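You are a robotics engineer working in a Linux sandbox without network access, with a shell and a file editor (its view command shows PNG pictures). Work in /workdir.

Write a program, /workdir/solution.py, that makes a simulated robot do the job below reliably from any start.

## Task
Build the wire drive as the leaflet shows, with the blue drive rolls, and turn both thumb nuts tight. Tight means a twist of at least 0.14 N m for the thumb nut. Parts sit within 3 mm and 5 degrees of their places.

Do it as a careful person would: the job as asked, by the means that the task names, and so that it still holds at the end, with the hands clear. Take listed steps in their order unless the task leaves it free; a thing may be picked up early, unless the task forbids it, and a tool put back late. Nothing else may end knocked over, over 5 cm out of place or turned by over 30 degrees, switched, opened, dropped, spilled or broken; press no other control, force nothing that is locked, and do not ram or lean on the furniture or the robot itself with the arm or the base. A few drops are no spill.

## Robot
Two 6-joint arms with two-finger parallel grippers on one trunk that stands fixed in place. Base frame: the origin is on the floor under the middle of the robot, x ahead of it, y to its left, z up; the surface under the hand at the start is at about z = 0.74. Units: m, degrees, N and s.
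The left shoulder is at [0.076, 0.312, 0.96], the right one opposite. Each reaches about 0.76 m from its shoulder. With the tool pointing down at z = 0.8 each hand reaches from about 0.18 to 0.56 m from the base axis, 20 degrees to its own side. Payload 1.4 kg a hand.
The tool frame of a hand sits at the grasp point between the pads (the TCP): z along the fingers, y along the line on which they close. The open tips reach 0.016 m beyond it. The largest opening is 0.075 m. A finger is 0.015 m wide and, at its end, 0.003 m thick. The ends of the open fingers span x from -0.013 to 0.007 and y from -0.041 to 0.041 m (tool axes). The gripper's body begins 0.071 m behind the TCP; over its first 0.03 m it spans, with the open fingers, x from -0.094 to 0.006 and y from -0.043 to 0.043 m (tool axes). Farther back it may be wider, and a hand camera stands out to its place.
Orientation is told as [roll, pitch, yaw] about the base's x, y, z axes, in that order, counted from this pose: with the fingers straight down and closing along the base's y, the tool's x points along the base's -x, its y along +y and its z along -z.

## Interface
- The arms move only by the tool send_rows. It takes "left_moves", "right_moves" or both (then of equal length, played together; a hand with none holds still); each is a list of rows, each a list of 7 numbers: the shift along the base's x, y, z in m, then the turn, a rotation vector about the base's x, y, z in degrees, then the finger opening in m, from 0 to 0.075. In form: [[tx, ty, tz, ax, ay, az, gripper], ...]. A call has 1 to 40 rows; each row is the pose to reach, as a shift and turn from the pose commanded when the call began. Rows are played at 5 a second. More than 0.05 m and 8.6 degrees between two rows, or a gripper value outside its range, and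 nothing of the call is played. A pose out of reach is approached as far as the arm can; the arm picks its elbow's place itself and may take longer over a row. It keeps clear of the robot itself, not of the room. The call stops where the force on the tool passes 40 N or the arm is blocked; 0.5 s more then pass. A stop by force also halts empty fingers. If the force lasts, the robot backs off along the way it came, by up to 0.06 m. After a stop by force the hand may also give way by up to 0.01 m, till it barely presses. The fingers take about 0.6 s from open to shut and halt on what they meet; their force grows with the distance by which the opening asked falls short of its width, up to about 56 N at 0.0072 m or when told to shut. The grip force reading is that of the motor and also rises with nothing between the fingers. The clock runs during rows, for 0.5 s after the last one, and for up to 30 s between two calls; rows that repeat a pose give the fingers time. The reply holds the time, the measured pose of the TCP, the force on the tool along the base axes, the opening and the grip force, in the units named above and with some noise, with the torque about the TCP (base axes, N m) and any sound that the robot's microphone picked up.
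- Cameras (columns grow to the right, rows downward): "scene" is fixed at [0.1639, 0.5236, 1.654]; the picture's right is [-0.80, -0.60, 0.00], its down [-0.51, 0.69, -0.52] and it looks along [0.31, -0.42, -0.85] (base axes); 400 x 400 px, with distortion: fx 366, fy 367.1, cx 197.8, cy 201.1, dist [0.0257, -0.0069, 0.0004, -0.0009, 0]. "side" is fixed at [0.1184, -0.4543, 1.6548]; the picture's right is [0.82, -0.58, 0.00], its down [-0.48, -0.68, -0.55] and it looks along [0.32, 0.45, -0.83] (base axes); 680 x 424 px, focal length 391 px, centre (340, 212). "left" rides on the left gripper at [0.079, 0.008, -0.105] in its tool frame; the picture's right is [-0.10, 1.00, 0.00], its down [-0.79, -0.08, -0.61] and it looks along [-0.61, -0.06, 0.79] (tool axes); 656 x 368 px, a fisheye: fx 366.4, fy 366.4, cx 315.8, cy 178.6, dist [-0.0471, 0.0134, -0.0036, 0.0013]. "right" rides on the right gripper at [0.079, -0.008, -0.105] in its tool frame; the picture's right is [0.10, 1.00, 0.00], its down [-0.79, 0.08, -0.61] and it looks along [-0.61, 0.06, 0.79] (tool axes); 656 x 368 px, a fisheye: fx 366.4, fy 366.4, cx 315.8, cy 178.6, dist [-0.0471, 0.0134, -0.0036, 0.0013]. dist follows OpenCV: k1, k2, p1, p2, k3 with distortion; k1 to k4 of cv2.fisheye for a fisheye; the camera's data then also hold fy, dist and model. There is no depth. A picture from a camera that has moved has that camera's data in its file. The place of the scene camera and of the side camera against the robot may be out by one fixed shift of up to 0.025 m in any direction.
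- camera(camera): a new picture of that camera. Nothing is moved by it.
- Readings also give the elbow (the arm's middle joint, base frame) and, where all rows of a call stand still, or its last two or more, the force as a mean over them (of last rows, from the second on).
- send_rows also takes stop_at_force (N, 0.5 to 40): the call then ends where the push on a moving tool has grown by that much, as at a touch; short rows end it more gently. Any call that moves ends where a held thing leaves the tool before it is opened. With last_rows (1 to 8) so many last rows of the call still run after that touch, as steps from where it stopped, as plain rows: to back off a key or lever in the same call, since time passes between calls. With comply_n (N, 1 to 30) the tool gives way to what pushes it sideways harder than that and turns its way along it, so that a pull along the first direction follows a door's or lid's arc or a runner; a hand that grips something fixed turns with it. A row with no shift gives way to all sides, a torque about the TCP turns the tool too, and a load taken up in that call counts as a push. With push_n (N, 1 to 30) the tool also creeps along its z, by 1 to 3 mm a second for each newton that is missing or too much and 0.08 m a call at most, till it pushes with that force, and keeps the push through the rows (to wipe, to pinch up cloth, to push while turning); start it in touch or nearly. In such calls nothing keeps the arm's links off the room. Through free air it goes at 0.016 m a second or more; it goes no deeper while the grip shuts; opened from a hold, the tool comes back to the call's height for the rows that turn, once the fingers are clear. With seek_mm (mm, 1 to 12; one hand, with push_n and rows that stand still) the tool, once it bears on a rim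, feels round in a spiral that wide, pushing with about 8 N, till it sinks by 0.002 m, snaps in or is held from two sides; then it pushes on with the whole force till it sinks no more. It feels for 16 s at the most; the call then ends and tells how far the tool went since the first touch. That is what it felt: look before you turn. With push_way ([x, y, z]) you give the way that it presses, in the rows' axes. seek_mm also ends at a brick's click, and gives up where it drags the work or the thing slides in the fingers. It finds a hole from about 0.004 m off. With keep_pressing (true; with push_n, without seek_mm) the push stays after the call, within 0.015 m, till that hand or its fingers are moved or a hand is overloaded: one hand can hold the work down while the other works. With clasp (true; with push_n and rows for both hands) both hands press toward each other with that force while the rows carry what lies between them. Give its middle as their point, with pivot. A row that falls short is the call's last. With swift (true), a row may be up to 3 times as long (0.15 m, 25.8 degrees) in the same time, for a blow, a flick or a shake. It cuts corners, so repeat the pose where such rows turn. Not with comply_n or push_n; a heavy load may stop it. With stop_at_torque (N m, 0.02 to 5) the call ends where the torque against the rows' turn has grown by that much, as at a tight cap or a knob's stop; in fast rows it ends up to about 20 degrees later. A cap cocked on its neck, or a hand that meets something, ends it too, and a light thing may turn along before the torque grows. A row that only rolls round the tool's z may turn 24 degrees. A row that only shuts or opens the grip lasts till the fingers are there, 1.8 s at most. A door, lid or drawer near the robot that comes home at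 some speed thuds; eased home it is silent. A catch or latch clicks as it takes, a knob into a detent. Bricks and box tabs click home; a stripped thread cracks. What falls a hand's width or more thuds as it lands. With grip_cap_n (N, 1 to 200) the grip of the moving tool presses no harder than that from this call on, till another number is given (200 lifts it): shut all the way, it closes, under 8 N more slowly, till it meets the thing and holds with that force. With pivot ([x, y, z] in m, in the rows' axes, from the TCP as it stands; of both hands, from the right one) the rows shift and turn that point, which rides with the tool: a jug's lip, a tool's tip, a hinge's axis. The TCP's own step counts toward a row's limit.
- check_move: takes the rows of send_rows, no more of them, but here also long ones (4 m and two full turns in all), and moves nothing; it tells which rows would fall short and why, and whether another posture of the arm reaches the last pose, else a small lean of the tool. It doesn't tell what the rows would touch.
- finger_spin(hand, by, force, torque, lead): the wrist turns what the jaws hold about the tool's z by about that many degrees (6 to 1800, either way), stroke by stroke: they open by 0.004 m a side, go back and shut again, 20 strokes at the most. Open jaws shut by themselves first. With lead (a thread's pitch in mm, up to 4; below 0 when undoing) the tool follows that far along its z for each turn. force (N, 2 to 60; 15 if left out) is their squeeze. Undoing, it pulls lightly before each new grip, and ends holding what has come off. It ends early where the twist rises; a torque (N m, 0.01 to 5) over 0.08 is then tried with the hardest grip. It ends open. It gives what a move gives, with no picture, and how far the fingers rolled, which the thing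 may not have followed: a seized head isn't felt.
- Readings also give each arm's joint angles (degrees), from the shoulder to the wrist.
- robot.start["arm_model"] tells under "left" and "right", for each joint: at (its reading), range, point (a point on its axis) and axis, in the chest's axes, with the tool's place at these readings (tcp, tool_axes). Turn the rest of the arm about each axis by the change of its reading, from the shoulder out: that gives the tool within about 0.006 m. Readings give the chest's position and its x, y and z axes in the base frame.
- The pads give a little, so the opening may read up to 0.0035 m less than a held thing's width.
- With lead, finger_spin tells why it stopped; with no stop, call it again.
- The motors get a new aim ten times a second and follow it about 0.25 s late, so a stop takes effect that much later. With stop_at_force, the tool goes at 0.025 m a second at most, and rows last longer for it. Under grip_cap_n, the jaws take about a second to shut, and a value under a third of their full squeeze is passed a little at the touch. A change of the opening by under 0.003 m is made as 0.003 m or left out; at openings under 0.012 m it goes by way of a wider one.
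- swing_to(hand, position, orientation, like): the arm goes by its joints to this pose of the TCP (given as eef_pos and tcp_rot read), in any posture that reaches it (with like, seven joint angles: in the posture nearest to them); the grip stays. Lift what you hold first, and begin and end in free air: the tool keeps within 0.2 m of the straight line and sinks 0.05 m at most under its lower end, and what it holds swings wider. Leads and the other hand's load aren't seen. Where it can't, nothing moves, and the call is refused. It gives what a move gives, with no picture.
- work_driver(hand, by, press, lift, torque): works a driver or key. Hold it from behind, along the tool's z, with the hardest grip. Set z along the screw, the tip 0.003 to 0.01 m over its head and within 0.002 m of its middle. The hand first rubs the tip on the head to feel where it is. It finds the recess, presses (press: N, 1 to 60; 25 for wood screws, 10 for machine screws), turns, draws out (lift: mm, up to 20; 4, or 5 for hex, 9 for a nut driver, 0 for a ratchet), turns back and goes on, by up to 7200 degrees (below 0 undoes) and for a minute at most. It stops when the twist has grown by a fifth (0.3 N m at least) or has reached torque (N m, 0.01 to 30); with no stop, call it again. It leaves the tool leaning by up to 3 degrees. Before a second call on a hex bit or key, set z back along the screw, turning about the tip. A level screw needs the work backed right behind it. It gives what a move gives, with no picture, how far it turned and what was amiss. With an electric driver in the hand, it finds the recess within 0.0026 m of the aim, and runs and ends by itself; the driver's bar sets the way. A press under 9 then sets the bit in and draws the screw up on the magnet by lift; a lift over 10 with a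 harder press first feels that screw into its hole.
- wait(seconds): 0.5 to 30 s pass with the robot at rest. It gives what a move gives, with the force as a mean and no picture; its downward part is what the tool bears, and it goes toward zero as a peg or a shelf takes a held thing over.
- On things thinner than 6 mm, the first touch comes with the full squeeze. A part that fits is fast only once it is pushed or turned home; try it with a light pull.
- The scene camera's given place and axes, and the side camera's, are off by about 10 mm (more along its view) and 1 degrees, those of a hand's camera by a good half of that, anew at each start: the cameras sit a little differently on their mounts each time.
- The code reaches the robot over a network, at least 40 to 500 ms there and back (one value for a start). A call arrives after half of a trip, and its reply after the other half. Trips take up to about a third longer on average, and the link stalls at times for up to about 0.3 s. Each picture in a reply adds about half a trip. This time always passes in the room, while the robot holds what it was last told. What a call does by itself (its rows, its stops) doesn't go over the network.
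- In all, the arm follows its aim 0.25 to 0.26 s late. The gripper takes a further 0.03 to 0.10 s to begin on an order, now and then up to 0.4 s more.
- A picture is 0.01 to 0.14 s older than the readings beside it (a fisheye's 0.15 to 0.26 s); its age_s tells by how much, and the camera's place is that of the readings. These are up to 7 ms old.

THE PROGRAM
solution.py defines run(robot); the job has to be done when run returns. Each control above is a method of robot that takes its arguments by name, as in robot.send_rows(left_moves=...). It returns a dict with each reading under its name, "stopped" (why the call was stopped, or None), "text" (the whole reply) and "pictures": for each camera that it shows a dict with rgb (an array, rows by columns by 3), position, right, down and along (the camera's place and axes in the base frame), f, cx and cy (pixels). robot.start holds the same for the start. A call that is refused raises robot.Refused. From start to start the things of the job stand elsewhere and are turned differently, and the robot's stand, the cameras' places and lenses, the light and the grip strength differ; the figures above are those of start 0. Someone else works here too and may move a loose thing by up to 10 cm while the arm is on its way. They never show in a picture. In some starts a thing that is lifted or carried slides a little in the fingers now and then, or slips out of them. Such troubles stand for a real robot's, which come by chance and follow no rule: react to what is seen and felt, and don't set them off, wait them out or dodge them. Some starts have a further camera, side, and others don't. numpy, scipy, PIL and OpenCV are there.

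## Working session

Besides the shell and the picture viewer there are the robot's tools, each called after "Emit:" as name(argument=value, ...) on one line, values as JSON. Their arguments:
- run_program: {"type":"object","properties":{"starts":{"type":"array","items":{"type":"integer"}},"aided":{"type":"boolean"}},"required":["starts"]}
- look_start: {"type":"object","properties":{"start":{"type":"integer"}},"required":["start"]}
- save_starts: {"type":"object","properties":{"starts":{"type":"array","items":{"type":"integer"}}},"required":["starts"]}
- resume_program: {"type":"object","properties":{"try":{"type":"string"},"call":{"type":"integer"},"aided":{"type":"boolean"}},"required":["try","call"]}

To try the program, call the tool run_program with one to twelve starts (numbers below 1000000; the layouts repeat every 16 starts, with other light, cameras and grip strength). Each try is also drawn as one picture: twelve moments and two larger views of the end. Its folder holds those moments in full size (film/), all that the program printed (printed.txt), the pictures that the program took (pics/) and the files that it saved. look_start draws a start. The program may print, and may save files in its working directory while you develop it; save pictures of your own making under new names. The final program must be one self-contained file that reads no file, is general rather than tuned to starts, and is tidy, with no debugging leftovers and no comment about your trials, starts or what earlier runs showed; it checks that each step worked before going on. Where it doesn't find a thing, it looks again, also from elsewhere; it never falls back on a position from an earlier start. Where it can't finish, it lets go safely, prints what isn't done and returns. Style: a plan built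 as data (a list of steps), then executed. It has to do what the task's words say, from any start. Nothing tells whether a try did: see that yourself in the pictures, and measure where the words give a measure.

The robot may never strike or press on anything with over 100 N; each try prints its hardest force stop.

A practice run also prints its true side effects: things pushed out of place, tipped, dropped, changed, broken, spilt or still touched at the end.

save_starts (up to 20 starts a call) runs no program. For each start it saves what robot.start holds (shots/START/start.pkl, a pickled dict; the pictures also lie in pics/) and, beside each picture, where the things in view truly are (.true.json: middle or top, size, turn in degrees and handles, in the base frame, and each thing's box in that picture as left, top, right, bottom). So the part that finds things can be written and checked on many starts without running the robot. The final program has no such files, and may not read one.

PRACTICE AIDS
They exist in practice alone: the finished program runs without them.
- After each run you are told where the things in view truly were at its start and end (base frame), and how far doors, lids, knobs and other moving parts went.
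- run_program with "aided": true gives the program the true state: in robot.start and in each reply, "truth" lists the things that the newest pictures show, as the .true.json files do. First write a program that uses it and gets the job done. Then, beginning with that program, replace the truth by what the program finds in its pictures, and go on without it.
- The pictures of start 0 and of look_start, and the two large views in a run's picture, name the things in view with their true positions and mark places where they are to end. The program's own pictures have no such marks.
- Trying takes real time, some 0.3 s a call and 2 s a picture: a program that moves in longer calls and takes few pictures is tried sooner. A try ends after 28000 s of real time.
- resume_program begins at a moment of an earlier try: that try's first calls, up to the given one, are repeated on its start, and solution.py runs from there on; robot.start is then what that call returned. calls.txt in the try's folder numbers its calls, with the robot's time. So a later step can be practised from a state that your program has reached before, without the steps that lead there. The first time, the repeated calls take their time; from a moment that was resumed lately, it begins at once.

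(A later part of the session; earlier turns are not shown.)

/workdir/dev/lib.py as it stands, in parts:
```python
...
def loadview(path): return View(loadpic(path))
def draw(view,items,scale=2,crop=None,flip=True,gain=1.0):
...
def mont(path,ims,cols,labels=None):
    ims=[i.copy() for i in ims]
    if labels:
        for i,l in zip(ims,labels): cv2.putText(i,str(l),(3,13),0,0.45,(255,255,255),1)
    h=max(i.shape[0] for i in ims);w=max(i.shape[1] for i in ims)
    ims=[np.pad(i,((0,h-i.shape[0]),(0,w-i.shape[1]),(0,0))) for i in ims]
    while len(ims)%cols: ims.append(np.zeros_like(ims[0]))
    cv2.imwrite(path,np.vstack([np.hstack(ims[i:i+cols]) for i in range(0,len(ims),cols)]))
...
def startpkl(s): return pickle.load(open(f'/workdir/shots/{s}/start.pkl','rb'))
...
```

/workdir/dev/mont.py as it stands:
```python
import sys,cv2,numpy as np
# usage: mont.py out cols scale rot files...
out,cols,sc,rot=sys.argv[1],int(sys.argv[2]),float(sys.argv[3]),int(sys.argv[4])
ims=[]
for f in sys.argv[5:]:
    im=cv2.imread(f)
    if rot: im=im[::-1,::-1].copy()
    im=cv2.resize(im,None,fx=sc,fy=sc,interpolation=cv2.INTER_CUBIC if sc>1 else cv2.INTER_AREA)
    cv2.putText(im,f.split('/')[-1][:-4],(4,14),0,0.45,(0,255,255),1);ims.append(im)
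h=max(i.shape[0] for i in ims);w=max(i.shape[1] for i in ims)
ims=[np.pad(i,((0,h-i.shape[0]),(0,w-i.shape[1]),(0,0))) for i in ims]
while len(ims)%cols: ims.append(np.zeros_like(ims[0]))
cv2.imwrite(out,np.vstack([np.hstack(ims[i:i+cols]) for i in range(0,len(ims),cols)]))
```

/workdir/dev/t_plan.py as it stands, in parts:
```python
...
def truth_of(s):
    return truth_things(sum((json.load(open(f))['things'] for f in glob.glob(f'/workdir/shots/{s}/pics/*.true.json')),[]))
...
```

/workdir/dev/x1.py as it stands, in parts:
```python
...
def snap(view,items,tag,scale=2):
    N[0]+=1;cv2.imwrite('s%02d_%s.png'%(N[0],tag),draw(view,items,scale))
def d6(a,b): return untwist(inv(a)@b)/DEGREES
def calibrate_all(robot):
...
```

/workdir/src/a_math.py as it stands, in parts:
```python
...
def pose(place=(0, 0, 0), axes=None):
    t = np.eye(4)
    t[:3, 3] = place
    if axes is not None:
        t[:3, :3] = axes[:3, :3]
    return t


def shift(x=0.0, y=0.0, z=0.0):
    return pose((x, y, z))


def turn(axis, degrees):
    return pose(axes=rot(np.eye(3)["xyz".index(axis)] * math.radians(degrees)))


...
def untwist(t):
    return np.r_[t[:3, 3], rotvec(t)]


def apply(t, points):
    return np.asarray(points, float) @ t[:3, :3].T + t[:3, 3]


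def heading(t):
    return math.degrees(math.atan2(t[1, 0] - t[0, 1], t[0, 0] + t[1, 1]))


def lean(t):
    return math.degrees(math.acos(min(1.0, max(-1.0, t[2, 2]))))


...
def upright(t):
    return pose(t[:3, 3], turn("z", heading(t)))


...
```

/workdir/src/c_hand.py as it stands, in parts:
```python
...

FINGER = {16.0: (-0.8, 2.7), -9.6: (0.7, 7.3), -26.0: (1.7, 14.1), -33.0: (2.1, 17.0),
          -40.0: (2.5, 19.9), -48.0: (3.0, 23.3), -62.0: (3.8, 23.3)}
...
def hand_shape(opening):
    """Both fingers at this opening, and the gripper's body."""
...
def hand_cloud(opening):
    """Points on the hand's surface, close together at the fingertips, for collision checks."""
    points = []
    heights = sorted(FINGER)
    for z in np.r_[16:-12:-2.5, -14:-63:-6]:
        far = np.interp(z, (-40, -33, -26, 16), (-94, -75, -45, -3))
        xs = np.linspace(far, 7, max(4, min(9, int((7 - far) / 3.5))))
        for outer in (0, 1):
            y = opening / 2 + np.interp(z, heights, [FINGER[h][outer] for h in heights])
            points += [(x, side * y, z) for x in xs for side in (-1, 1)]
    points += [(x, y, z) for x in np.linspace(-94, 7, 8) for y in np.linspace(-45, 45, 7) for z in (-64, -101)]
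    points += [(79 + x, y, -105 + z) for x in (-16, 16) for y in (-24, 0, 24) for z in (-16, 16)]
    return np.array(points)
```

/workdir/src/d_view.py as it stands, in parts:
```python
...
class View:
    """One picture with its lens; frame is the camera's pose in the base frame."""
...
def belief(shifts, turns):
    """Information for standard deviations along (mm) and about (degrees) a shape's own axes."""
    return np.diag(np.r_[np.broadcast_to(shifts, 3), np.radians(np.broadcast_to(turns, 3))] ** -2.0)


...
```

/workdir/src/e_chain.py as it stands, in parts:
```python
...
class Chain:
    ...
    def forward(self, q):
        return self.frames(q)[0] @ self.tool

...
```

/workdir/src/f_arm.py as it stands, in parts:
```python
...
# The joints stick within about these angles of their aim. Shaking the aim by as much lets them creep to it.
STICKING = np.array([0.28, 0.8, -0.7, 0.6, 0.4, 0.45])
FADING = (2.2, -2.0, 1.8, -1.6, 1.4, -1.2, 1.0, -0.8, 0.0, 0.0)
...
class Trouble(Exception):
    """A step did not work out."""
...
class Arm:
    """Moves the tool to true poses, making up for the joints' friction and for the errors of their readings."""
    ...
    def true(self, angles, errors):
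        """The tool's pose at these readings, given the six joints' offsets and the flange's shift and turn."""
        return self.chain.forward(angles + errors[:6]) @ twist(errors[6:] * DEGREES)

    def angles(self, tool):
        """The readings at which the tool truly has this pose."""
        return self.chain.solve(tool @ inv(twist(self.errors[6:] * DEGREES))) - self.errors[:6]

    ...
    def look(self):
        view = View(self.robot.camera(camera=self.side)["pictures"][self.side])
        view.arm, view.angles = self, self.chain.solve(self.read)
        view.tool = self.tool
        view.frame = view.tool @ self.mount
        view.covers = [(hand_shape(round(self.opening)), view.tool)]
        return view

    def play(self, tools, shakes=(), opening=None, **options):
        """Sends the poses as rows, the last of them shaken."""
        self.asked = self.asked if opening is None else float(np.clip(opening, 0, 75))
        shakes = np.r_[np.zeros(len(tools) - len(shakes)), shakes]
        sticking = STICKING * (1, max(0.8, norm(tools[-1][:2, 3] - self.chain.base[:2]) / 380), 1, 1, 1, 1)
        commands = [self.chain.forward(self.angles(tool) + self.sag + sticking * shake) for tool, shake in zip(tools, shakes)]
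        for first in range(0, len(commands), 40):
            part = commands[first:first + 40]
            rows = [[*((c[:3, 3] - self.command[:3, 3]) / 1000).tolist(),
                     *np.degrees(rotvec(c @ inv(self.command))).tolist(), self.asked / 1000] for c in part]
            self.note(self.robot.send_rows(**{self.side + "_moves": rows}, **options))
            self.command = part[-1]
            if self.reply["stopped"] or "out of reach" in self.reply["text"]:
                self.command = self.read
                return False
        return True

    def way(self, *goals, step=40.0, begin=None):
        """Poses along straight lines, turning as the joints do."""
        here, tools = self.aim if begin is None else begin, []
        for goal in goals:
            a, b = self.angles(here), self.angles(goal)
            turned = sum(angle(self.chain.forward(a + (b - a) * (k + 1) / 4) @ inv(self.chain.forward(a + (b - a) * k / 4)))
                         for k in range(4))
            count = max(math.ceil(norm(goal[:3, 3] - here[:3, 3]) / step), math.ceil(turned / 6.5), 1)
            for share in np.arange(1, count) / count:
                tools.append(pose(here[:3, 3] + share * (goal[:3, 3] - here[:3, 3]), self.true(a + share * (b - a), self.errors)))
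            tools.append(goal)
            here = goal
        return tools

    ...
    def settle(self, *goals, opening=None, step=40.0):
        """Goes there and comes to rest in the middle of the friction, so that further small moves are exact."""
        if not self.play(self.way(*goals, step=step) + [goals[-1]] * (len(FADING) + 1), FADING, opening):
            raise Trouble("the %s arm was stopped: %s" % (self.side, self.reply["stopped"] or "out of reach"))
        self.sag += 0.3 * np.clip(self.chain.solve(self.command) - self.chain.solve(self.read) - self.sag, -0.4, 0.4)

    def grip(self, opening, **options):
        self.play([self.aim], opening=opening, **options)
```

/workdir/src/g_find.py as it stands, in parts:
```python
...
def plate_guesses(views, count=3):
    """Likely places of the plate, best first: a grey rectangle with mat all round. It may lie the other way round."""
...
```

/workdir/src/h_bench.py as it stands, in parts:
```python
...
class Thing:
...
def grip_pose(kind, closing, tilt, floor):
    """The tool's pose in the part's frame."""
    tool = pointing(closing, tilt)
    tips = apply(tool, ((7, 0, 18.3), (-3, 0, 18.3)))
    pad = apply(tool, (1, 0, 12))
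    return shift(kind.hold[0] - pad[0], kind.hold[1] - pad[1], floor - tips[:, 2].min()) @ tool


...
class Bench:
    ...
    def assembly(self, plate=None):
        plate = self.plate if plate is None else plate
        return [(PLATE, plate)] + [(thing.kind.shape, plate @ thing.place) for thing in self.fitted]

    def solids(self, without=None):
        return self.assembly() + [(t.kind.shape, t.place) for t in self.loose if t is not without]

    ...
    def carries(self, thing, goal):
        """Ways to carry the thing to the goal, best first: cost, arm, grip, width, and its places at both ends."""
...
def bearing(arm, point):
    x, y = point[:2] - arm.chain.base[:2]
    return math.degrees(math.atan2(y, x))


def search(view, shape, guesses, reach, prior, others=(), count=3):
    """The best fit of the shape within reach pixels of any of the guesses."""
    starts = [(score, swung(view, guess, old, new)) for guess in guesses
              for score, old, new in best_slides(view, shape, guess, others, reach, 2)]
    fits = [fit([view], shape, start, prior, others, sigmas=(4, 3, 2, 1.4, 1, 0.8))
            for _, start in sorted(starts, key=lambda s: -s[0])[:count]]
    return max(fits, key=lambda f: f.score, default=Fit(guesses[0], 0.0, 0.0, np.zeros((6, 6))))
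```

View /workdir/v/a.png

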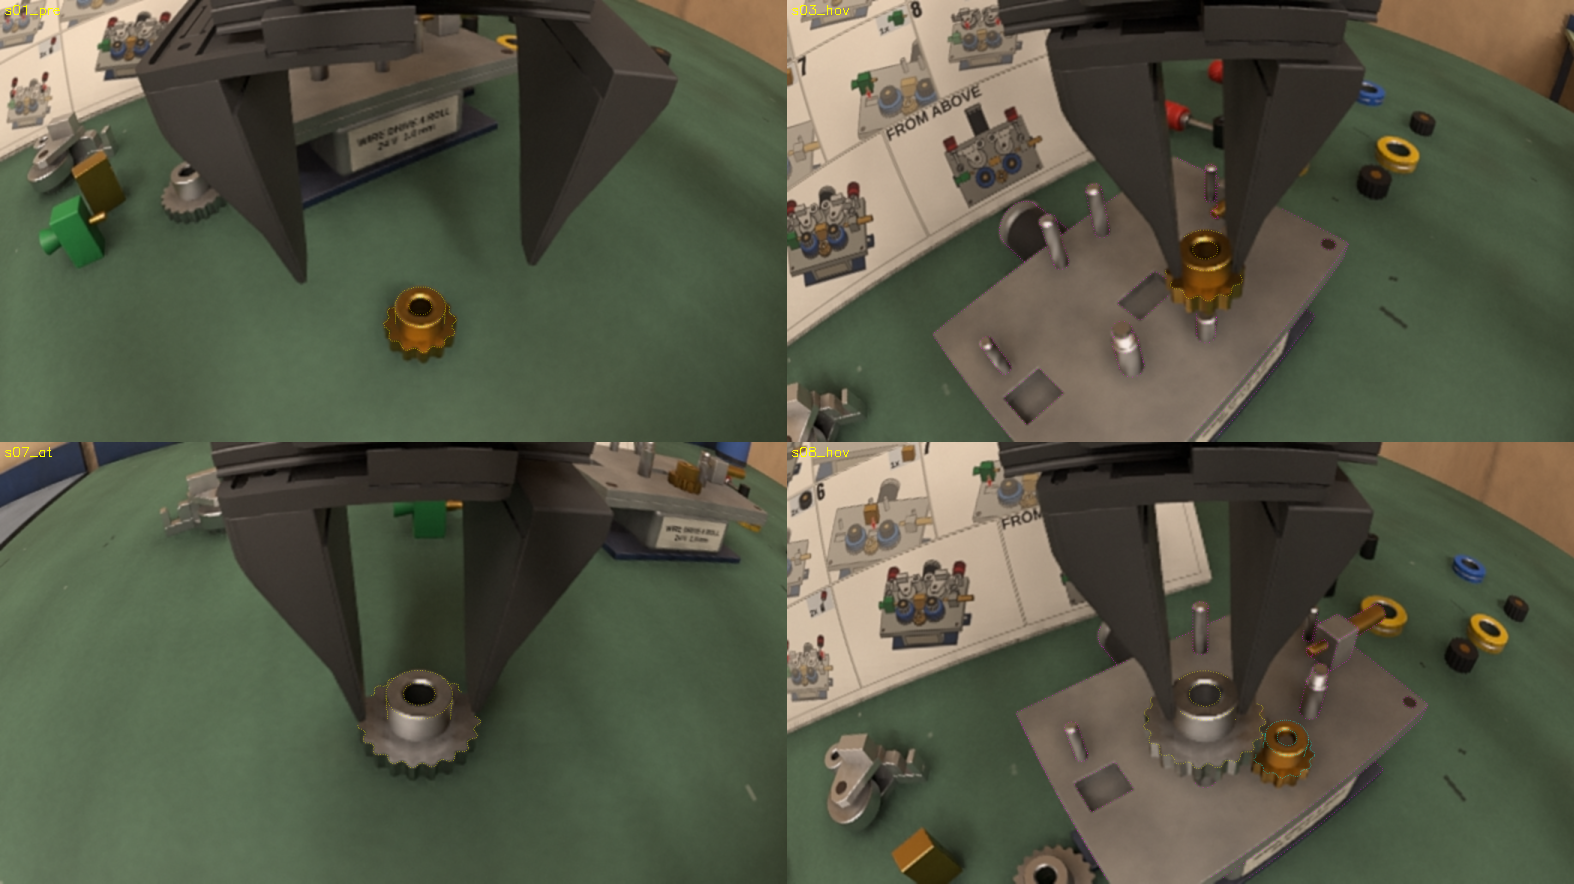

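```bash
cd /workdir; python3 - <<'E'
import re
p='src/f_arm.py';s=open(p).read()
s=s.replace("STICKING = np.array([0.28, 0.8, -0.7, 0.6, 0.4, 0.45])","STICKING = np.array([0.28, 0.62, -0.52, 0.6, 0.4, 0.45])")
s=s.replace("""        sticking = STICKING * (1, max(0.8, norm(tools[-1][:2, 3] - self.chain.base[:2]) / 380), 1, 1, 1, 1)
        commands = [self.chain.forward(self.angles(tool) + self.sag + sticking * shake) for tool, shake in zip(tools, shakes)]
""","""        commands = [self.chain.forward(self.angles(tool) + self.sag + STICKING * shake) for tool, shake in zip(tools, shakes)]
""")
s=s.replace('''        """Poses along straight lines, turning as the joints do."""''','''        """Poses along straight lines that bend round the arm's own foot, turning as the joints do."""''')
s=s.replace('''            for share in np.arange(1, count) / count:
                tools.append(pose(here[:3, 3] + share * (goal[:3, 3] - here[:3, 3]), self.true(a + share * (b - a), self.errors)))
''','''            least = min(330, *(norm((end[:3, 3] - self.chain.base)[:2]) for end in (here, goal)))
            for share in np.arange(1, count) / count:
                point = here[:3, 3] + share * (goal[:3, 3] - here[:3, 3]) - self.chain.base
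                point[:2] *= max(1, least / norm(point[:2]))
                tools.append(pose(point + self.chain.base, self.true(a + share * (b - a), self.errors)))
''')
open(p,'w').write(s)
p='src/c_hand.py';s=open(p).read()
s=s.replace("for z in np.r_[16:-12:-2.5, -14:-63:-6]:","for z in np.r_[TIP, 16:-12:-2.5, -14:-63:-6]:")
s=s.replace("FINGER = {16.0:","TIP = 18.3\nFINGER = {16.0:")
open(p,'w').write(s)
p='src/h_bench.py';s=open(p).read()
s=s.replace("((7, 0, 18.3), (-3, 0, 18.3))","((7, 0, TIP), (-3, 0, TIP))")
open(p,'w').write(s)
E
python3 - <<'E'
import sys; sys.path.insert(0,'/workdir/dev')
from t_plan import *
d=startpkl(1);A=Arm(None,'left',d);print(A.chain.wrist,A.chain.links,A.chain.range.T,A.chain.base,A.chain.shoulder)
E
python3 dev/t_plan.py 1 0; grep -n -i "leaflet" -A0 shots/1/pics/*.true.json | head -3; cat runs/015_start1/printed.txt | tail -5; head -20 runs/015_start1/calls.txt
```

```text
[ -44.     -0.04 -166.22] [263.98 252.24  74.02] [[-148.  -88.    2.  -88.    2. -118.]
 [ 173.  118.  175.   88.  178.  118.]] [ 60. 300.   0.] (960.0999999999999+20.006201777617566j)
--- 1 [531.5   33.95 790.  ] -89.99171459981896
small gear [352.99 110.03] left 0.08 106 tilt 16 18 [ 33.  28. 121.  15.  91.   3.] [31. 56. 59. 50. 90.  1.] 0.6
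large gear [492.99 162.02] left 0.16 57 tilt 16 21.3 [18. 46. 88. 29. 90.  1.] [ 27.  56.  58.  52.  81. -32.] 1.0
large gear [333.   271.02] left 0.5 44 tilt 24 21.3 [  4.  12. 148.  -4.  84. -13.] [34. 54. 63. 39. 91.  3.] 0.4
blue drive roll [ 531.01 -314.98] right 2.05 25 tilt 32 40 [ -2.  41. 106.   1.  89.  -2.] [38. 57. 61. 31. 86. -6.] 1.3
blue drive roll [ 463.   -214.98] right 1.53 42 tilt 24 40 [ 12.  35. 114.   8.  89.  -3.] [ 32.  60.  52.  51.  74. -41.] 0.8
thumb nut [ 458. -293.] right 1.96 26 tilt 32 26 [  1.  29. 127.  -8.  91.   1.] [38. 56. 59. 33. 86. -6.] 0.9
thumb nut [ 465. -158.] right 1.37 46 tilt 24 26 [ 19.  37. 108.  10.  89.  -2.] [34. 54. 60. 42. 92.  4.] 0.4
middle wire guide [529. 220.] left 2.87 4 tilt 32 13.8 [  3.  48.  83.  38.  60. -69.] [ 24.  59.  51.  55.  61. -62.] 0.1
inlet guide [489.93 235.34] left 3.66 10 tilt 16 15.5 [  8.  46.  85.  48.  74. -88.] [ 22.  60.  48.  65.  75. -67.] 0.1
left-hand pressure arm [569.12 368.03] left 0.6 6 tilt 24 23.7 [-10.  48.  81.  27.  94.   9.] [ 25.  62.  43.  53. 100.  23.] 0.1
right-hand pressure arm [627.07 269.13] left 2.04 2 tilt 40 23.7 [  2.  49.  85.   8.  75. -19.] [ 35.  58.  56.  31. 112.  28.] 0.1
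tensioner NONE [array([ 592.91, -129.54]), array([ 615.08, -222.94])]
tensioner [ 592.91 -129.54] right 1.77 16 tilt 24 16.2 [18. 63. 55. 38. 95. 12.] [ 30.  61.  47.  50. 102.  28.] 1.2
--- 0 [518.03  30.11 790.  ] -90.23193239380137
small gear [491.99 259.03] left 0.08 88 tilt 16 18 [ 5. 43. 95. 26. 88. -5.] [32. 53. 64. 47. 91.  2.] 0.5
large gear [388.   327.02] left 0.15 88 tilt 16 21.3 [ -5.  25. 126.  13.  90.   0.] [ 28.  53.  64.  50.  82. -31.] 1.1
large gear [382.   245.02] left 0.09 58 tilt 16 21.3 [ 10.  25. 127.  13.  92.   6.] [35. 62. 46. 56. 91.  4.] 0.5
blue drive roll [382.   -63.98] left 1.06 110 tilt 16 40 [49. 54. 76. 34. 92.  5.] [ 28.  53.  64.  50.  82. -31.] 1.7
blue drive roll [ 463.   -214.98] right 1.24 57 tilt 16 40 [ 12.  40. 103.  21.  89.  -3.] [ 34.  64.  42.  62.  80. -40.] 1.0
thumb nut [ 408. -290.] right 1.44 40 tilt 24 26 [  2.  25. 131.   0.  93.   7.] [39. 63. 43. 50. 88. -5.] 1.1
thumb nut [452. -96.] right 1.23 65 tilt 16 26 [ 27.  46.  90.  32.  79. -43.] [34. 61. 44. 58. 91.  4.] 0.6
middle wire guide [459. 176.] left 1.62 6 tilt 24 13.8 [ 13.  42.  93.  43.  66. -86.] [ 27.  61.  48.  59.  69. -61.] 0.2
inlet guide [441.73 281.4 ] left 5.34 6 tilt 0 15.5 [-3. 41. 97. 42. 90. 63.] [ 19.  55.  60.  65.  90. 109.] 0.1
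left-hand pressure arm [614.64 372.64] left 0.53 6 tilt 24 23.7 [-11.  65.  48.  44.  81. -20.] [ 26.  58.  50.  50. 100.  24.] 0.1
right-hand pressure arm [624.77 184.42] left 1.29 4 tilt 32 23.7 [14. 57. 68. 24. 87. -4.] [ 35.  64.  41.  48. 108.  30.] 0.1
tensioner NONE [array([ 619.22, -128.71]), array([ 623.79, -190.67])]
tensioner [ 619.22 -128.71] right 2.57 13 tilt 32 16.2 [ 16.  62.  61.  26.  84. -10.] [ 32.  49.  72.  30. 106.  28.] 1.2
1 3.9 s send_rows
2 4.3 s camera
3 7.3 s send_rows
4 7.8 s camera
5 11.3 s send_rows
6 11.7 s camera
7 17.1 s send_rows
8 17.5 s camera
9 21.0 s send_rows
10 21.5 s camera
11 25.4 s send_rows
12 28.8 s send_rows
13 29.3 s camera
14 31.4 s send_rows
15 31.9 s camera
16 36.3 s send_rows
17 43.5 s send_rows
18 44.0 s camera
19 48.4 s send_rows
20 48.8 s camera
```

```bash
cd /workdir; cat > src/j_job.py <<'E'


# ---------------------------------------------------------------- the plan

class Step:
    """A part, its seat on the plate, and how high over the seat it first meets its pin or pocket."""

    def __init__(self, label, kind, seat, entry, swing=0.0):
        self.label, self.kind, self.seat, self.entry, self.swing = label, kind, seat, entry, swing


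PLAN = [
    Step("small gear", SMALL_GEAR, shift(*SMALL_PIN, 0), 14.5),
    Step("left large gear", LARGE_GEAR, shift(*STUDS[0], 0), 28.1),
    Step("right large gear", LARGE_GEAR, shift(*STUDS[1], 0), 28.1),
    Step("left blue roll", BLUE_ROLL, shift(*STUDS[0], 8.3), 11.7),
    Step("right blue roll", BLUE_ROLL, shift(*STUDS[1], 8.3), 11.7),
    Step("left thumb nut", NUT, shift(*STUDS[0], 20.3), 7.8),
    Step("right thumb nut", NUT, shift(*STUDS[1], 20.3), 7.8),
    Step("middle guide", MIDDLE_GUIDE, shift(*MIDDLE_POCKET, -6.5), 6.5),
    Step("inlet guide", INLET_GUIDE, shift(*INLET_POCKET, -6.5), 6.5),
    Step("left pressure arm", LEFT_ARM, shift(*ARM_PINS[0], 0), 28.9, -5.0),
    Step("right pressure arm", RIGHT_ARM, shift(*ARM_PINS[1], 0), 28.9, 5.0),
    Step("left tensioner", TENSIONER, shift(*SIDE_PINS[0], 0), 21.0),
    Step("right tensioner", TENSIONER, shift(*SIDE_PINS[1], 0), 21.0),
]


# ---------------------------------------------------------------- doing the job

def raised(place, height):
    return pose((*place[:2, 3], max(height, place[2, 3])), place)


def zigzag(count, size=1.3):
    return np.r_[size * (-1.0) ** np.arange(count - 4), 0.9, -0.7, 0, 0]


class Job:
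    def __init__(self, bench):
        self.bench = bench
        self.arm = self.kind = self.held = None

    def note(self, *things):
        pass

    def use(self, arm):
        for other in self.bench.arms:
            if other is not arm and norm(other.aim[:3, 3] - other.home[:3, 3]) > 30:
                other.go(raised(other.aim, TRAVEL_HEIGHT + 20), other.home)
        self.arm = arm

    def travel(self, tool, opening=None, settle=False):
        """Up, across and down to the pose."""
        arm, bench = self.arm, self.bench
        hanging = TIP if self.held is None else (arm.aim[2, 3] - (arm.aim @ self.held)[2, 3])
        height = bench.plate[2, 3] + max([29] + [t.place[2, 3] + t.kind.height for t in bench.fitted]) + 18 + hanging
        (arm.settle if settle else arm.go)(raised(arm.aim, height), raised(tool, height), tool, opening=opening)

    def spot(self, thing, reach):
        """Looks at the thing and takes its place from the picture."""
        view, kind = self.arm.look(), thing.kind
        yaws = np.arange(4) * kind.period / 4 if kind.round and kind.period else (0,)
        others = self.bench.solids(thing)
        if reach:
            found = search(view, kind.shape, [thing.place @ turn("z", a) for a in yaws], reach, belief((6, 6, 2), (0.3, 0.3, 8)), others)
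        else:
            found = fit([view], kind.shape, thing.place, belief((1.5, 1.5, 1), (0.3, 0.3, 2)), others)
        self.note("spot", view, found, thing, reach)
        if found.score < 0.25:
            raise Trouble("the %s is not where it was seen" % kind.name)
        old, thing.place = thing.place, upright(found.place)
        return turn("z", heading(old) - heading(thing.place)) if kind.round else np.eye(4)

    def take(self, thing, arm, grip, width):
        self.use(arm)
        kind = thing.kind
        above = shift(z=kind.height + 12 - apply(grip, (7, 0, TIP))[2])
        self.travel(above @ thing.place @ grip, opening=width + 14)
        spin = self.spot(thing, 30)
        arm.settle(above @ thing.place @ spin @ grip, thing.place @ spin @ grip, step=12)
        for _ in range(3):
            spin = self.spot(thing, 0) @ spin
            tool = thing.place @ spin @ grip
            miss = apply(inv(tool), arm.tool[:3, 3])
            self.note("at grasp", miss)
            if np.all(np.abs(miss) < (1.5, 2.0, 1.5)):
                break
            arm.settle(shift(z=5) @ tool, pose(tool[:3, 3] + 0.5 * (arm.aim - arm.tool)[:3, 3], tool), step=3)
        arm.grip(0)
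        self.note("closed", arm.opening, width)
        held = inv(arm.tool) @ thing.place
        held[1, 3] -= apply(held, (*kind.hold, kind.floors[0]))[1]
        self.kind, self.held = kind, held
        self.bench.loose.remove(thing)
        return spin

    def sight(self):
        """Looks at the held thing and the plate; returns the plate's place as it shows from here."""
        view, bench, shape = self.arm.look(), self.bench, self.kind.shape
        held = fit([view], shape, view.tool @ self.held, belief((1.5, 1.5, 1.5), (1.0, 1.0, 3)), bench.assembly())
        plate = fit([view], PLATE, bench.plate, belief(1.5, 0.3), bench.assembly()[1:] + [(shape, held.place)])
        self.note("sight", view, held, plate)
        self.held = inv(view.tool) @ held.place
        return plate.place

    def feel(self, goal, entry, aside):
        """Lands the thing a little short of its pin or pocket and slides it over it. Returns its height over the goal."""
        arm, tool = self.arm, goal @ inv(self.held)
        frame = turn("z", bearing(arm, tool[:3, 3]))[:3, :3]
        arm.settle(pose(frame @ (-2, aside, entry + 6)) @ tool, step=6)
        start = frame.T @ ((arm.tool @ self.held) - goal)[:3, 3]
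        path = [(-2, z) for z in (4, 2.5, 1, -0.5, -2, -3.5, -5, -6.5)] + [(r, -7) for r in (-1, 0, 1, 0, -1.5, -3, -4.5, -3, -1.5)]
        path += [(0, -9)] + [(0, -11)] * 4
        arm.play([pose(frame @ (r, aside, entry + z)) @ tool for r, z in path], zigzag(len(path)))
        end = frame.T @ ((arm.tool @ self.held) - goal)[:3, 3]
        self.note("feel", aside, entry, start, end, arm.force)
        return end[2]

    def lower(self, goal, depth):
        arm = self.arm
        rows = arm.way(shift(z=-depth) @ goal @ inv(self.held), step=2.5)
        arm.play(rows + rows[-1:] * 6, zigzag(len(rows) + 6))
        end = untwist(inv(goal) @ arm.tool @ self.held) / DEGREES
        self.note("lower", end, arm.force)
        return end[2]

    def insert(self, step, seat):
        arm, plate = self.arm, self.bench.plate
        clear = max(step.entry, 28.1 - seat[2, 3] if step.kind is BLUE_ROLL else 0)
        self.travel(shift(z=clear + 16) @ plate @ seat @ inv(self.held))
        plate = self.sight()
        for aside in (0, 0, 1, -1, 0, 2, -2):
            arm.go(shift(z=clear + 8) @ plate @ seat @ inv(self.held), step=6)
            plate = self.sight()
            if self.feel(plate @ seat, step.entry, aside) < step.entry - 4:
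                break
        else:
            raise Trouble("the %s did not go in" % step.label)
        self.lower(plate @ seat, 7)
        return plate

    def release(self, width):
        arm = self.arm
        arm.go(arm.tool)
        arm.grip(width + 7)
        self.kind = self.held = None
        arm.go(shift(z=15) @ arm.aim, shift(z=35) @ arm.aim, step=8)

    def check(self, step, seat):
        bench = self.bench
        view = self.arm.look()
        plate = fit([view], PLATE, bench.plate, belief(1.5, 0.3), bench.assembly()[1:] + [(step.kind.shape, bench.plate @ seat)])
        found = fit([view], step.kind.shape, plate.place @ seat, belief((1, 1, 3), (1, 1, 5)), bench.assembly(plate.place))
        self.note("check", view, found, plate, step, seat)
        bench.fitted.append(Thing(step.kind, seat))

    def fetch(self, step):
        bench = self.bench
        seat = step.seat @ turn("z", step.swing)
        choices = [(way, thing) for thing in bench.loose if thing.kind is step.kind
                   for way in bench.carries(thing, bench.plate @ seat)[:1]]
        if not choices:
            raise Trouble("no way to bring the %s" % step.label)
        (cost, arm, grip, width, goal), thing = min(choices, key=lambda c: c[0][0])
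        self.note("plan", step.label, arm.side, cost, round(180 - lean(grip)), width)
        spin = self.take(thing, arm, grip, width)
        return inv(bench.plate) @ goal @ inv(spin), width
E
cat > dev/x2.py <<'E'
from x1 import *
import io
def layout(): return int(os.getcwd().split('start')[-1].split('_')[0])%16
def fmt(x): return ('%.2f'%x) if isinstance(x,(float,np.floating)) else str(x)
def note(self,tag,*a):
    B=self.bench;T='[%d %.0fs]'%(CALLS[0],self.arm.reply['time_s'] if self.arm else 0)
    if tag=='spot':
        v,f,th,reach=a;print(T,'spot',th.kind.name,reach,fmt(f.score),d6(th.place,f.place));snap(v,[(th.kind.shape,f.place)],'spot')
    elif tag=='sight':
        v,h,p=a;print(T,'sight held',fmt(h.score),d6(v.tool@self.held,h.place),'plate',fmt(p.score),d6(B.plate,p.place));snap(v,[(self.kind.shape,h.place)]+B.assembly(p.place),'sight')
    elif tag=='check':
        v,f,p,st,seat=a;print(T,'CHECK',st.label,fmt(f.score),d6(p.place@seat,f.place),'plate',fmt(p.score));snap(v,[(st.kind.shape,f.place)]+B.assembly(p.place),'check')
    else: print(T,tag,*map(fmt,a))
Job.note=note
CALLS=[0]
class Counting:
    def __init__(s,r): s._r=r
    def __getattr__(s,n):
        x=getattr(s._r,n)
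        if n in('start','Refused'): return x
        def f(**k):
            CALLS[0]+=1;o=x(**k)
            if o.get('stopped') or any(w in o['text'] for w in ('out of reach','ound','click','thud','crack')): print('   !!',CALLS[0],n,o.get('stopped'),[l for l in o['text'].split('\n') if not l.startswith(('left_','right_','chest','time'))])
            return o
        return f
import lib as _lib
def _named(): return {n:o for n,o in vars(_lib).items() if isinstance(o,(Kind,Shape))}
def save(job,tag):
    ids={id(o):n for n,o in _named().items()}
    class P(pickle.Pickler):
        def persistent_id(s,o): return 'robot' if isinstance(o,Counting) else ids.get(id(o))
    for a in job.bench.arms: a.reply={k:v for k,v in a.reply.items() if k!='pictures'}
    with open('ck_%s.pkl'%tag,'wb') as f: P(f).dump((job,CALLS[0]))
    print('== checkpoint',tag,'call',CALLS[0])
def load(path,robot):
    nm=_named()
    class U(pickle.Unpickler):
        def persistent_load(s,n): return robot if n=='robot' else nm[n]
    job,CALLS[0]=U(open(path,'rb')).load();return job
E
cat > solution.py <<'E'
import sys; sys.path.insert(0,'/workdir/dev')
from x2 import *
@logged
def run(robot):
    robot=Counting(robot)
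    B=calibrate_all(robot);B.loose=truth_of(layout());J=Job(B);save(J,'c')
    for i,st in enumerate(PLAN[:5]):
        seat,width=J.fetch(st);J.insert(st,seat);J.release(width);J.check(st,seat);save(J,i)
E
grep -n "^class\|^def " dev/lib.py | head -0; python3 -c "
import sys; sys.path.insert(0,'/workdir/dev')
from x2 import *
print(Job.__module__)"
```

```text
lib
```

Emit:
run_program(starts=[1,0])

```text
start 1: the program ran to its end; ended at 50 s after 22 calls; force stops 0; side effects: none; picture: runs/017_start1/film.png
truly, at the start (base frame, m): small gear middle [0.353, 0.11, 0.749], turned -75.0 degrees; large gear middle [0.493, 0.162, 0.75], turned -62.0 degrees; drive roll middle [0.557, -0.055, 0.746], turned -105.0 degrees; left-hand pressure arm middle [0.543, 0.388, 0.761], turned -70.0 degrees; tensioner middle [0.622, -0.127, 0.752], turned -85.0 degrees; large gear middle [0.333, 0.271, 0.75], turned -79.0 degrees; drive roll middle [0.531, -0.315, 0.746], turned -105.0 degrees; right-hand pressure arm middle [0.599, 0.252, 0.761], turned -116.0 degrees; tensioner middle [0.644, -0.227, 0.752], turned -98.0 degrees; middle wire guide middle [0.529, 0.22, 0.757], turned -75.0 degrees; inlet guide middle [0.49, 0.236, 0.757], turned -96.0 degrees; thumb nut middle [0.465, -0.158, 0.747], turned -84.0 degrees; thumb nut middle [0.458, -0.293, 0.747], turned -90.0 degrees; drive roll middle [0.463, -0.215, 0.746], turned -90.0 degrees
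truly, at the end (base frame, m): small gear middle [0.414, 0.075, 0.749], turned -83.0 degrees; large gear middle [0.493, 0.162, 0.75], turned -62.0 degrees; drive roll middle [0.557, -0.055, 0.746], turned -105.0 degrees; left-hand pressure arm middle [0.543, 0.388, 0.761], turned -70.0 degrees; tensioner middle [0.622, -0.127, 0.752], turned -85.0 degrees; large gear middle [0.333, 0.271, 0.75], turned -79.0 degrees; drive roll middle [0.531, -0.315, 0.746], turned -105.0 degrees; right-hand pressure arm middle [0.599, 0.252, 0.761], turned -116.0 degrees; tensioner middle [0.644, -0.227, 0.752], turned -98.0 degrees; middle wire guide middle [0.529, 0.22, 0.757], turned -75.0 degrees; inlet guide middle [0.49, 0.236, 0.757], turned -96.0 degrees; thumb nut middle [0.465, -0.158, 0.747], turned -84.0 degrees; thumb nut middle [0.458, -0.293, 0.747], turned -90.0 degrees; drive roll middle [0.538, -0.14, 0.746], turned -90.0 degrees; drive roll middle [0.463, -0.215, 0.746], turned -90.0 degrees; leaflet middle [0.784, 0.14, 0.873], turned -98.0 degrees

start 0: the program ran to its end; ended at 31 s after 20 calls; force stops 0; side effects: none; picture: runs/017_start0/film.png
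truly, at the start (base frame, m): small gear middle [0.492, 0.259, 0.749], turned -71.0 degrees; large gear middle [0.382, 0.245, 0.75], turned -94.0 degrees; drive roll middle [0.382, -0.064, 0.746], turned -88.0 degrees; left-hand pressure arm middle [0.602, 0.403, 0.761], turned -100.0 degrees; tensioner middle [0.645, -0.115, 0.752], turned -62.0 degrees; large gear middle [0.388, 0.327, 0.75], turned -85.0 degrees; drive roll middle [0.545, -0.284, 0.746], turned -97.0 degrees; right-hand pressure arm middle [0.599, 0.164, 0.761], turned -109.0 degrees; tensioner middle [0.648, -0.207, 0.752], turned -124.0 degrees; middle wire guide middle [0.459, 0.176, 0.757], turned -99.0 degrees; inlet guide middle [0.442, 0.282, 0.757], turned -114.0 degrees; thumb nut middle [0.452, -0.096, 0.747], turned -64.0 degrees; thumb nut middle [0.408, -0.29, 0.747], turned -110.0 degrees; drive roll middle [0.463, -0.215, 0.746], turned -90.0 degrees
truly, at the end (base frame, m): small gear middle [0.492, 0.259, 0.749], turned -71.0 degrees; large gear middle [0.382, 0.245, 0.75], turned -94.0 degrees; drive roll middle [0.382, -0.064, 0.746], turned -88.0 degrees; left-hand pressure arm middle [0.602, 0.403, 0.761], turned -100.0 degrees; tensioner middle [0.645, -0.115, 0.752], turned -62.0 degrees; large gear middle [0.388, 0.327, 0.75], turned -85.0 degrees; drive roll middle [0.545, -0.284, 0.746], turned -97.0 degrees; right-hand pressure arm middle [0.599, 0.164, 0.761], turned -109.0 degrees; tensioner middle [0.648, -0.207, 0.752], turned -124.0 degrees; middle wire guide middle [0.459, 0.176, 0.757], turned -99.0 degrees; inlet guide middle [0.442, 0.282, 0.757], turned -114.0 degrees; thumb nut middle [0.452, -0.096, 0.747], turned -64.0 degrees; thumb nut middle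 [0.408, -0.29, 0.747], turned -110.0 degrees; leaflet middle [0.819, 0.09, 0.873], turned -92.0 degrees; drive roll middle [0.538, -0.14, 0.746], turned -90.0 degrees; drive roll middle [0.463, -0.215, 0.746], turned -90.0 degrees
```

```bash
cd /workdir; cat runs/017_start1/out.txt | tail -22;  cat runs/017_start0/out.txt | tail -22
```

```text
[16 0s] plan small gear left 0.02 8 18
[18 40s] spot small gear 30 0.52 [-1.8  -7.26 -3.94 -2.19  1.17 13.68]
[20 45s] spot small gear 0 0.55 [ 0.41  0.91  0.43  0.02 -0.08  0.35]
[20 45s] at grasp [-0.43 -0.32  0.05]
[21 47s] closed 16.30 18
   !! 22 send_rows stopped in row 7 (left hand): the held thing left the tool; the commanded pose is now the measured one ["left joints allow a turn about the tool's z of: [110.0, -130.0]", 'heard: thud', 'stopped in row 7 (left hand): the held thing left the tool; the commanded pose is now the measured one']
Traceback (most recent call last):
  File "/workdir/dev/x1.py", line 59, in run
    try: f(robot)
         ~^^^^^^^
  File "solution.py", line 8, in run
    seat,width=J.fetch(st);J.insert(st,seat);J.release(width);J.check(st,seat);save(J,i)
                           ~~~~~~~~^^^^^^^^^
  File "/workdir/src/j_job.py", line 131, in insert
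    self.travel(shift(z=clear + 16) @ plate @ seat @ inv(self.held))
    ~~~~~~~~~~~^^^^^^^^^^^^^^^^^^^^^^^^^^^^^^^^^^^^^^^^^^^^^^^^^^^^^
  File "/workdir/src/j_job.py", line 58, in travel
    (arm.settle if settle else arm.go)(raised(arm.aim, height), raised(tool, height), tool, opening=opening)
    ~~~~~~~~~~~~~~~~~~~~~~~~~~~~~~~~~~^^^^^^^^^^^^^^^^^^^^^^^^^^^^^^^^^^^^^^^^^^^^^^^^^^^^^^^^^^^^^^^^^^^^^^
  File "/workdir/src/f_arm.py", line 115, in go
    raise Trouble("the %s arm was stopped: %s" % (self.side, self.reply["stopped"] or "out of reach"))
lib.Trouble: the left arm was stopped: stopped in row 7 (left hand): the held thing left the tool; the commanded pose is now the measured one
skip -20 0
skip 60 15
skip 0 35
[0. 0. 0. 0. 0. 0. 0. 0. 0. 0. 0. 0.] [519.48 426.9  790.13] -154.41391115916787
[ 0.73 -0.18  0.57 -0.56 -0.37 -0.04]
== checkpoint c call 18
[18 0s] plan small gear left 0.01 8 18
[20 31s] spot small gear 30 0.05 [20.18  1.69  9.3   1.72 -6.2  -5.35]
Traceback (most recent call last):
  File "/workdir/dev/x1.py", line 59, in run
    try: f(robot)
         ~^^^^^^^
  File "solution.py", line 8, in run
    seat,width=J.fetch(st);J.insert(st,seat);J.release(width);J.check(st,seat);save(J,i)
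               ~~~~~~~^^^^
  File "/workdir/src/j_job.py", line 167, in fetch
    spin = self.take(thing, arm, grip, width)
  File "/workdir/src/j_job.py", line 80, in take
    spin = self.spot(thing, 30)
  File "/workdir/src/j_job.py", line 71, in spot
    raise Trouble("the %s is not where it was seen" % kind.name)
lib.Trouble: the small gear is not where it was seen
```

```bash
cd /workdir; head -12 runs/017_start0/out.txt; ls runs/017_start0/pics | grep png; python3 dev/mont.py v/a.png 3 0.8 1 runs/017_start0/pics/00[1-9]_*.png runs/017_start0/pics/01*.png; python3 dev/mont.py v/b.png 2 0.6 0 runs/017_start1/s0*.png
```

```text
first 0.2958615416434266 [509.26  38.76 770.54] -89.93505296736762 2.2573029298972256
first 0.21079040163409607 [773.26 207.99 744.09] 90.52481005071365 9.774865143098745
first 0.06006205774918729 [575.71 422.82 849.22] -154.70163274964364 10.078516255725225
left 0 20 0.08 [-12.13  53.18  39.9    7.18   6.05  -6.23] [415.35 398.12 923.2 ]
left -60 10 0.06 [ 5.69 30.32 25.93  9.69  0.57 -1.03] [481.43 464.35 900.02]
left -20 0 0.05 [ 2.92 33.05 11.83  7.2   0.83 -3.05] [495.06 428.84 889.83]
left 60 15 0.04 [-22.23 -16.7   31.2   -7.24   6.74   0.04] [503.71 366.14 894.95]
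left 0 35 0.08 [ 8.   45.05 11.95  4.33  0.83 -7.29] [411.12 396.95 876.58]
[-0.    2.1   2.12  4.21  3.81 -0.66  0.01 -0.    0.05 -0.08  0.17  0.03] [519.48 426.9  790.13] -154.41391115916787
skip 0 20
skip -60 10
skip -20 0
000_left.png
000_right.png
000_scene.png
000_side.png
002_left.png
005_left.png
007_left.png
010_left.png
012_left.png
015_left.png
017_left.png
020_left.png
025_left.png
```

View /workdir/v/a.png

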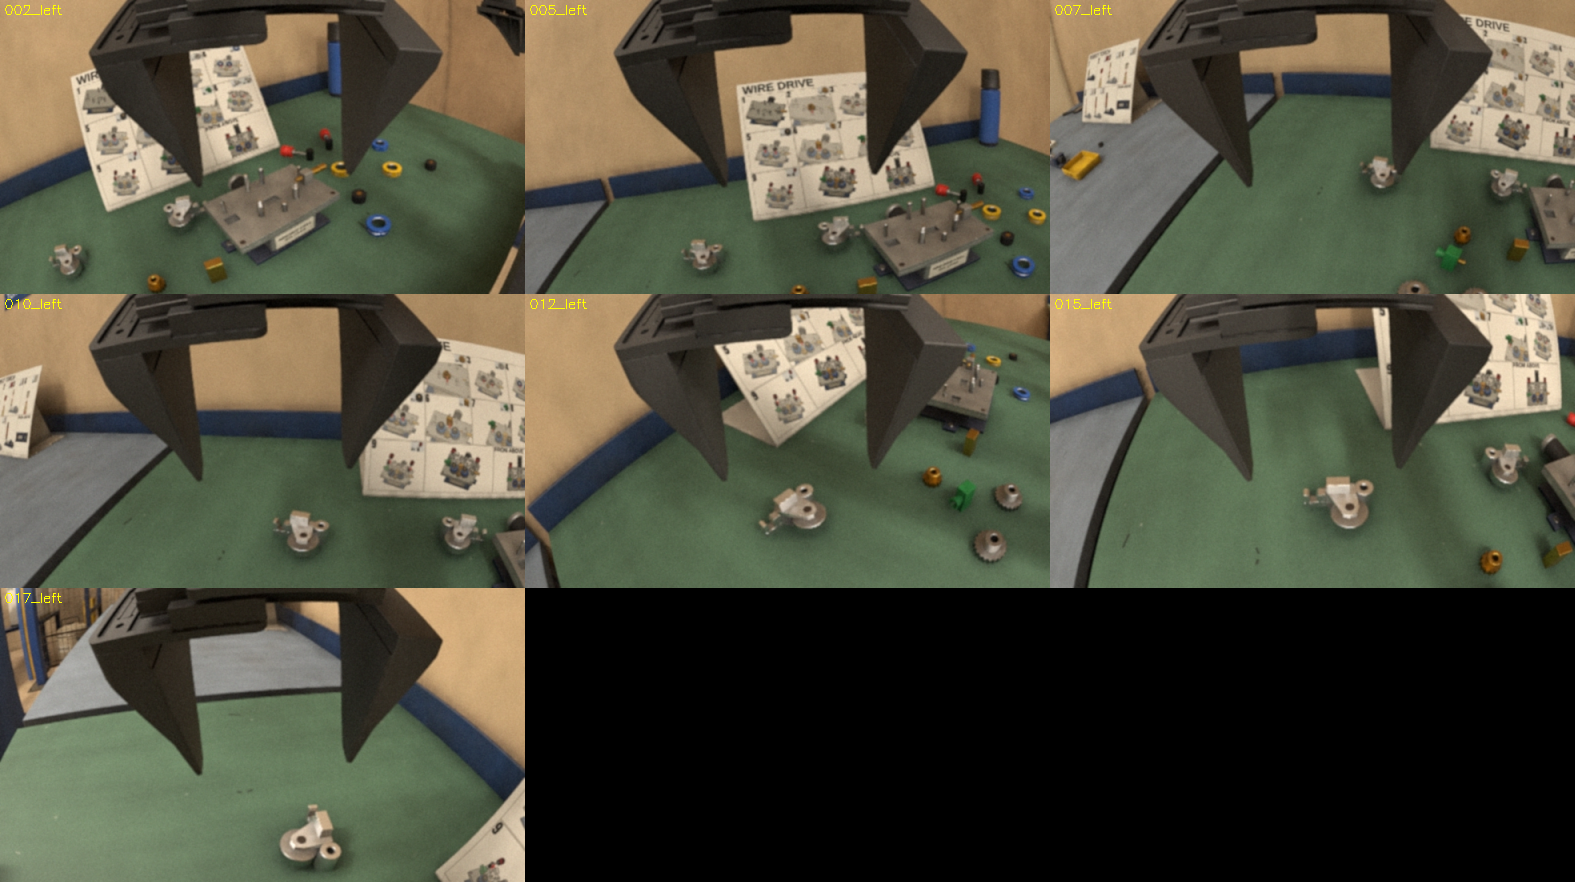

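View /workdir/v/b.png

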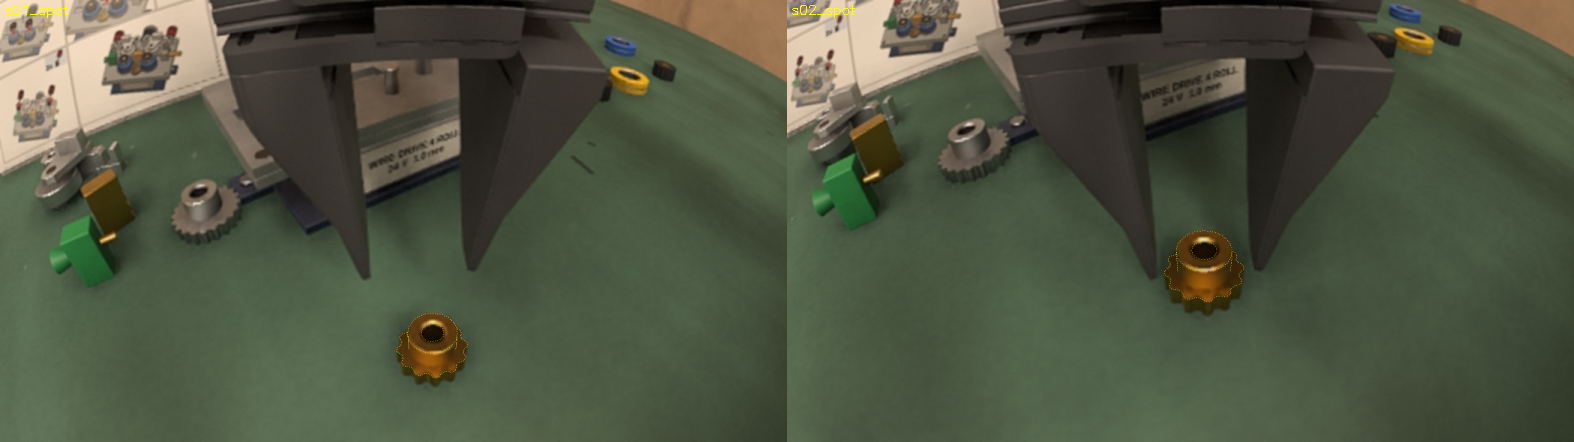

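```bash
cd /workdir; cat > /tmp/a.py <<'E'
import sys; sys.path.insert(0,'/workdir/dev')
from x2 import *
d=startpkl(0);A=Arm(None,'left',d)
v0=View(d['pictures']['left']);g=inv(A.read)@v0.given
print(d6(g,A.mount))
def lv(p):
    v=loadview(p);v.tool=v.given@inv(g);v.frame=v.tool@A.mount;v.covers=[(hand_shape(75),v.tool)];return v
v=lv('runs/017_start0/pics/002_left')
G=plate_guesses([View(d['pictures']['scene'])]);print([(x[:3,3],heading(x)) for x in G])
guess=G[0];ims=[]
t=time.time();f=search(v,PLATE,[guess@turn('z',a+b) for a in (0,180) for b in (-8,0,8)],70,belief(30,6),count=6);print(time.time()-t,f.score,f.place[:3,3])
ims.append(draw(v,[(PLATE,f.place)],3,(260,180)))
eye=v.frame[:3,3]
for k in (0.88,0.92,0.96,1,1.04,1.08):
    gg=pose(eye+k*(guess[:3,3]-eye),guess)
    f=search(v,PLATE,[gg@turn('z',a+b) for a in (0,180) for b in (-8,0,8)],70,belief(30,6),count=2);print(k,f.score,f.place[:3,3],heading(f.place),lean(f.place))
    if k==0.96: ims.append(draw(v,[(PLATE,f.place)],3,(260,180)))
mont('v/a.png',ims,2)
E
python3 /tmp/a.py
```

```text
[ 0.36 -1.53 -5.03  0.14  0.46 -0.  ]
[(array([540.,  20., 790.]), -90.0), (array([808., 204., 790.]), -90.0), (array([516., 476., 790.]), -140.0)]
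0.5349891185760498 0.3274199547158673 [500.43  40.32 777.54]
0.88 0.39995775134396283 [494.53  43.   783.11] -89.78830048034673 2.3505687373216277
0.92 0.40206952702781423 [494.79  42.86 782.88] -89.80878313527701 2.3514810367823933
0.96 0.40352532753845505 [495.2   42.63 782.53] -89.83318669466806 2.3544058799686414
1 0.3274199547158673 [500.43  40.32 777.54] -89.90697042121933 1.8971698605643577
1.04 0.20559742854093793 [522.28  29.06 748.75] -87.54670785019044 3.3480492065569405
1.08 0.1937655644379244 [529.88  25.96 732.31] -91.05229319133197 5.865688617464507
```

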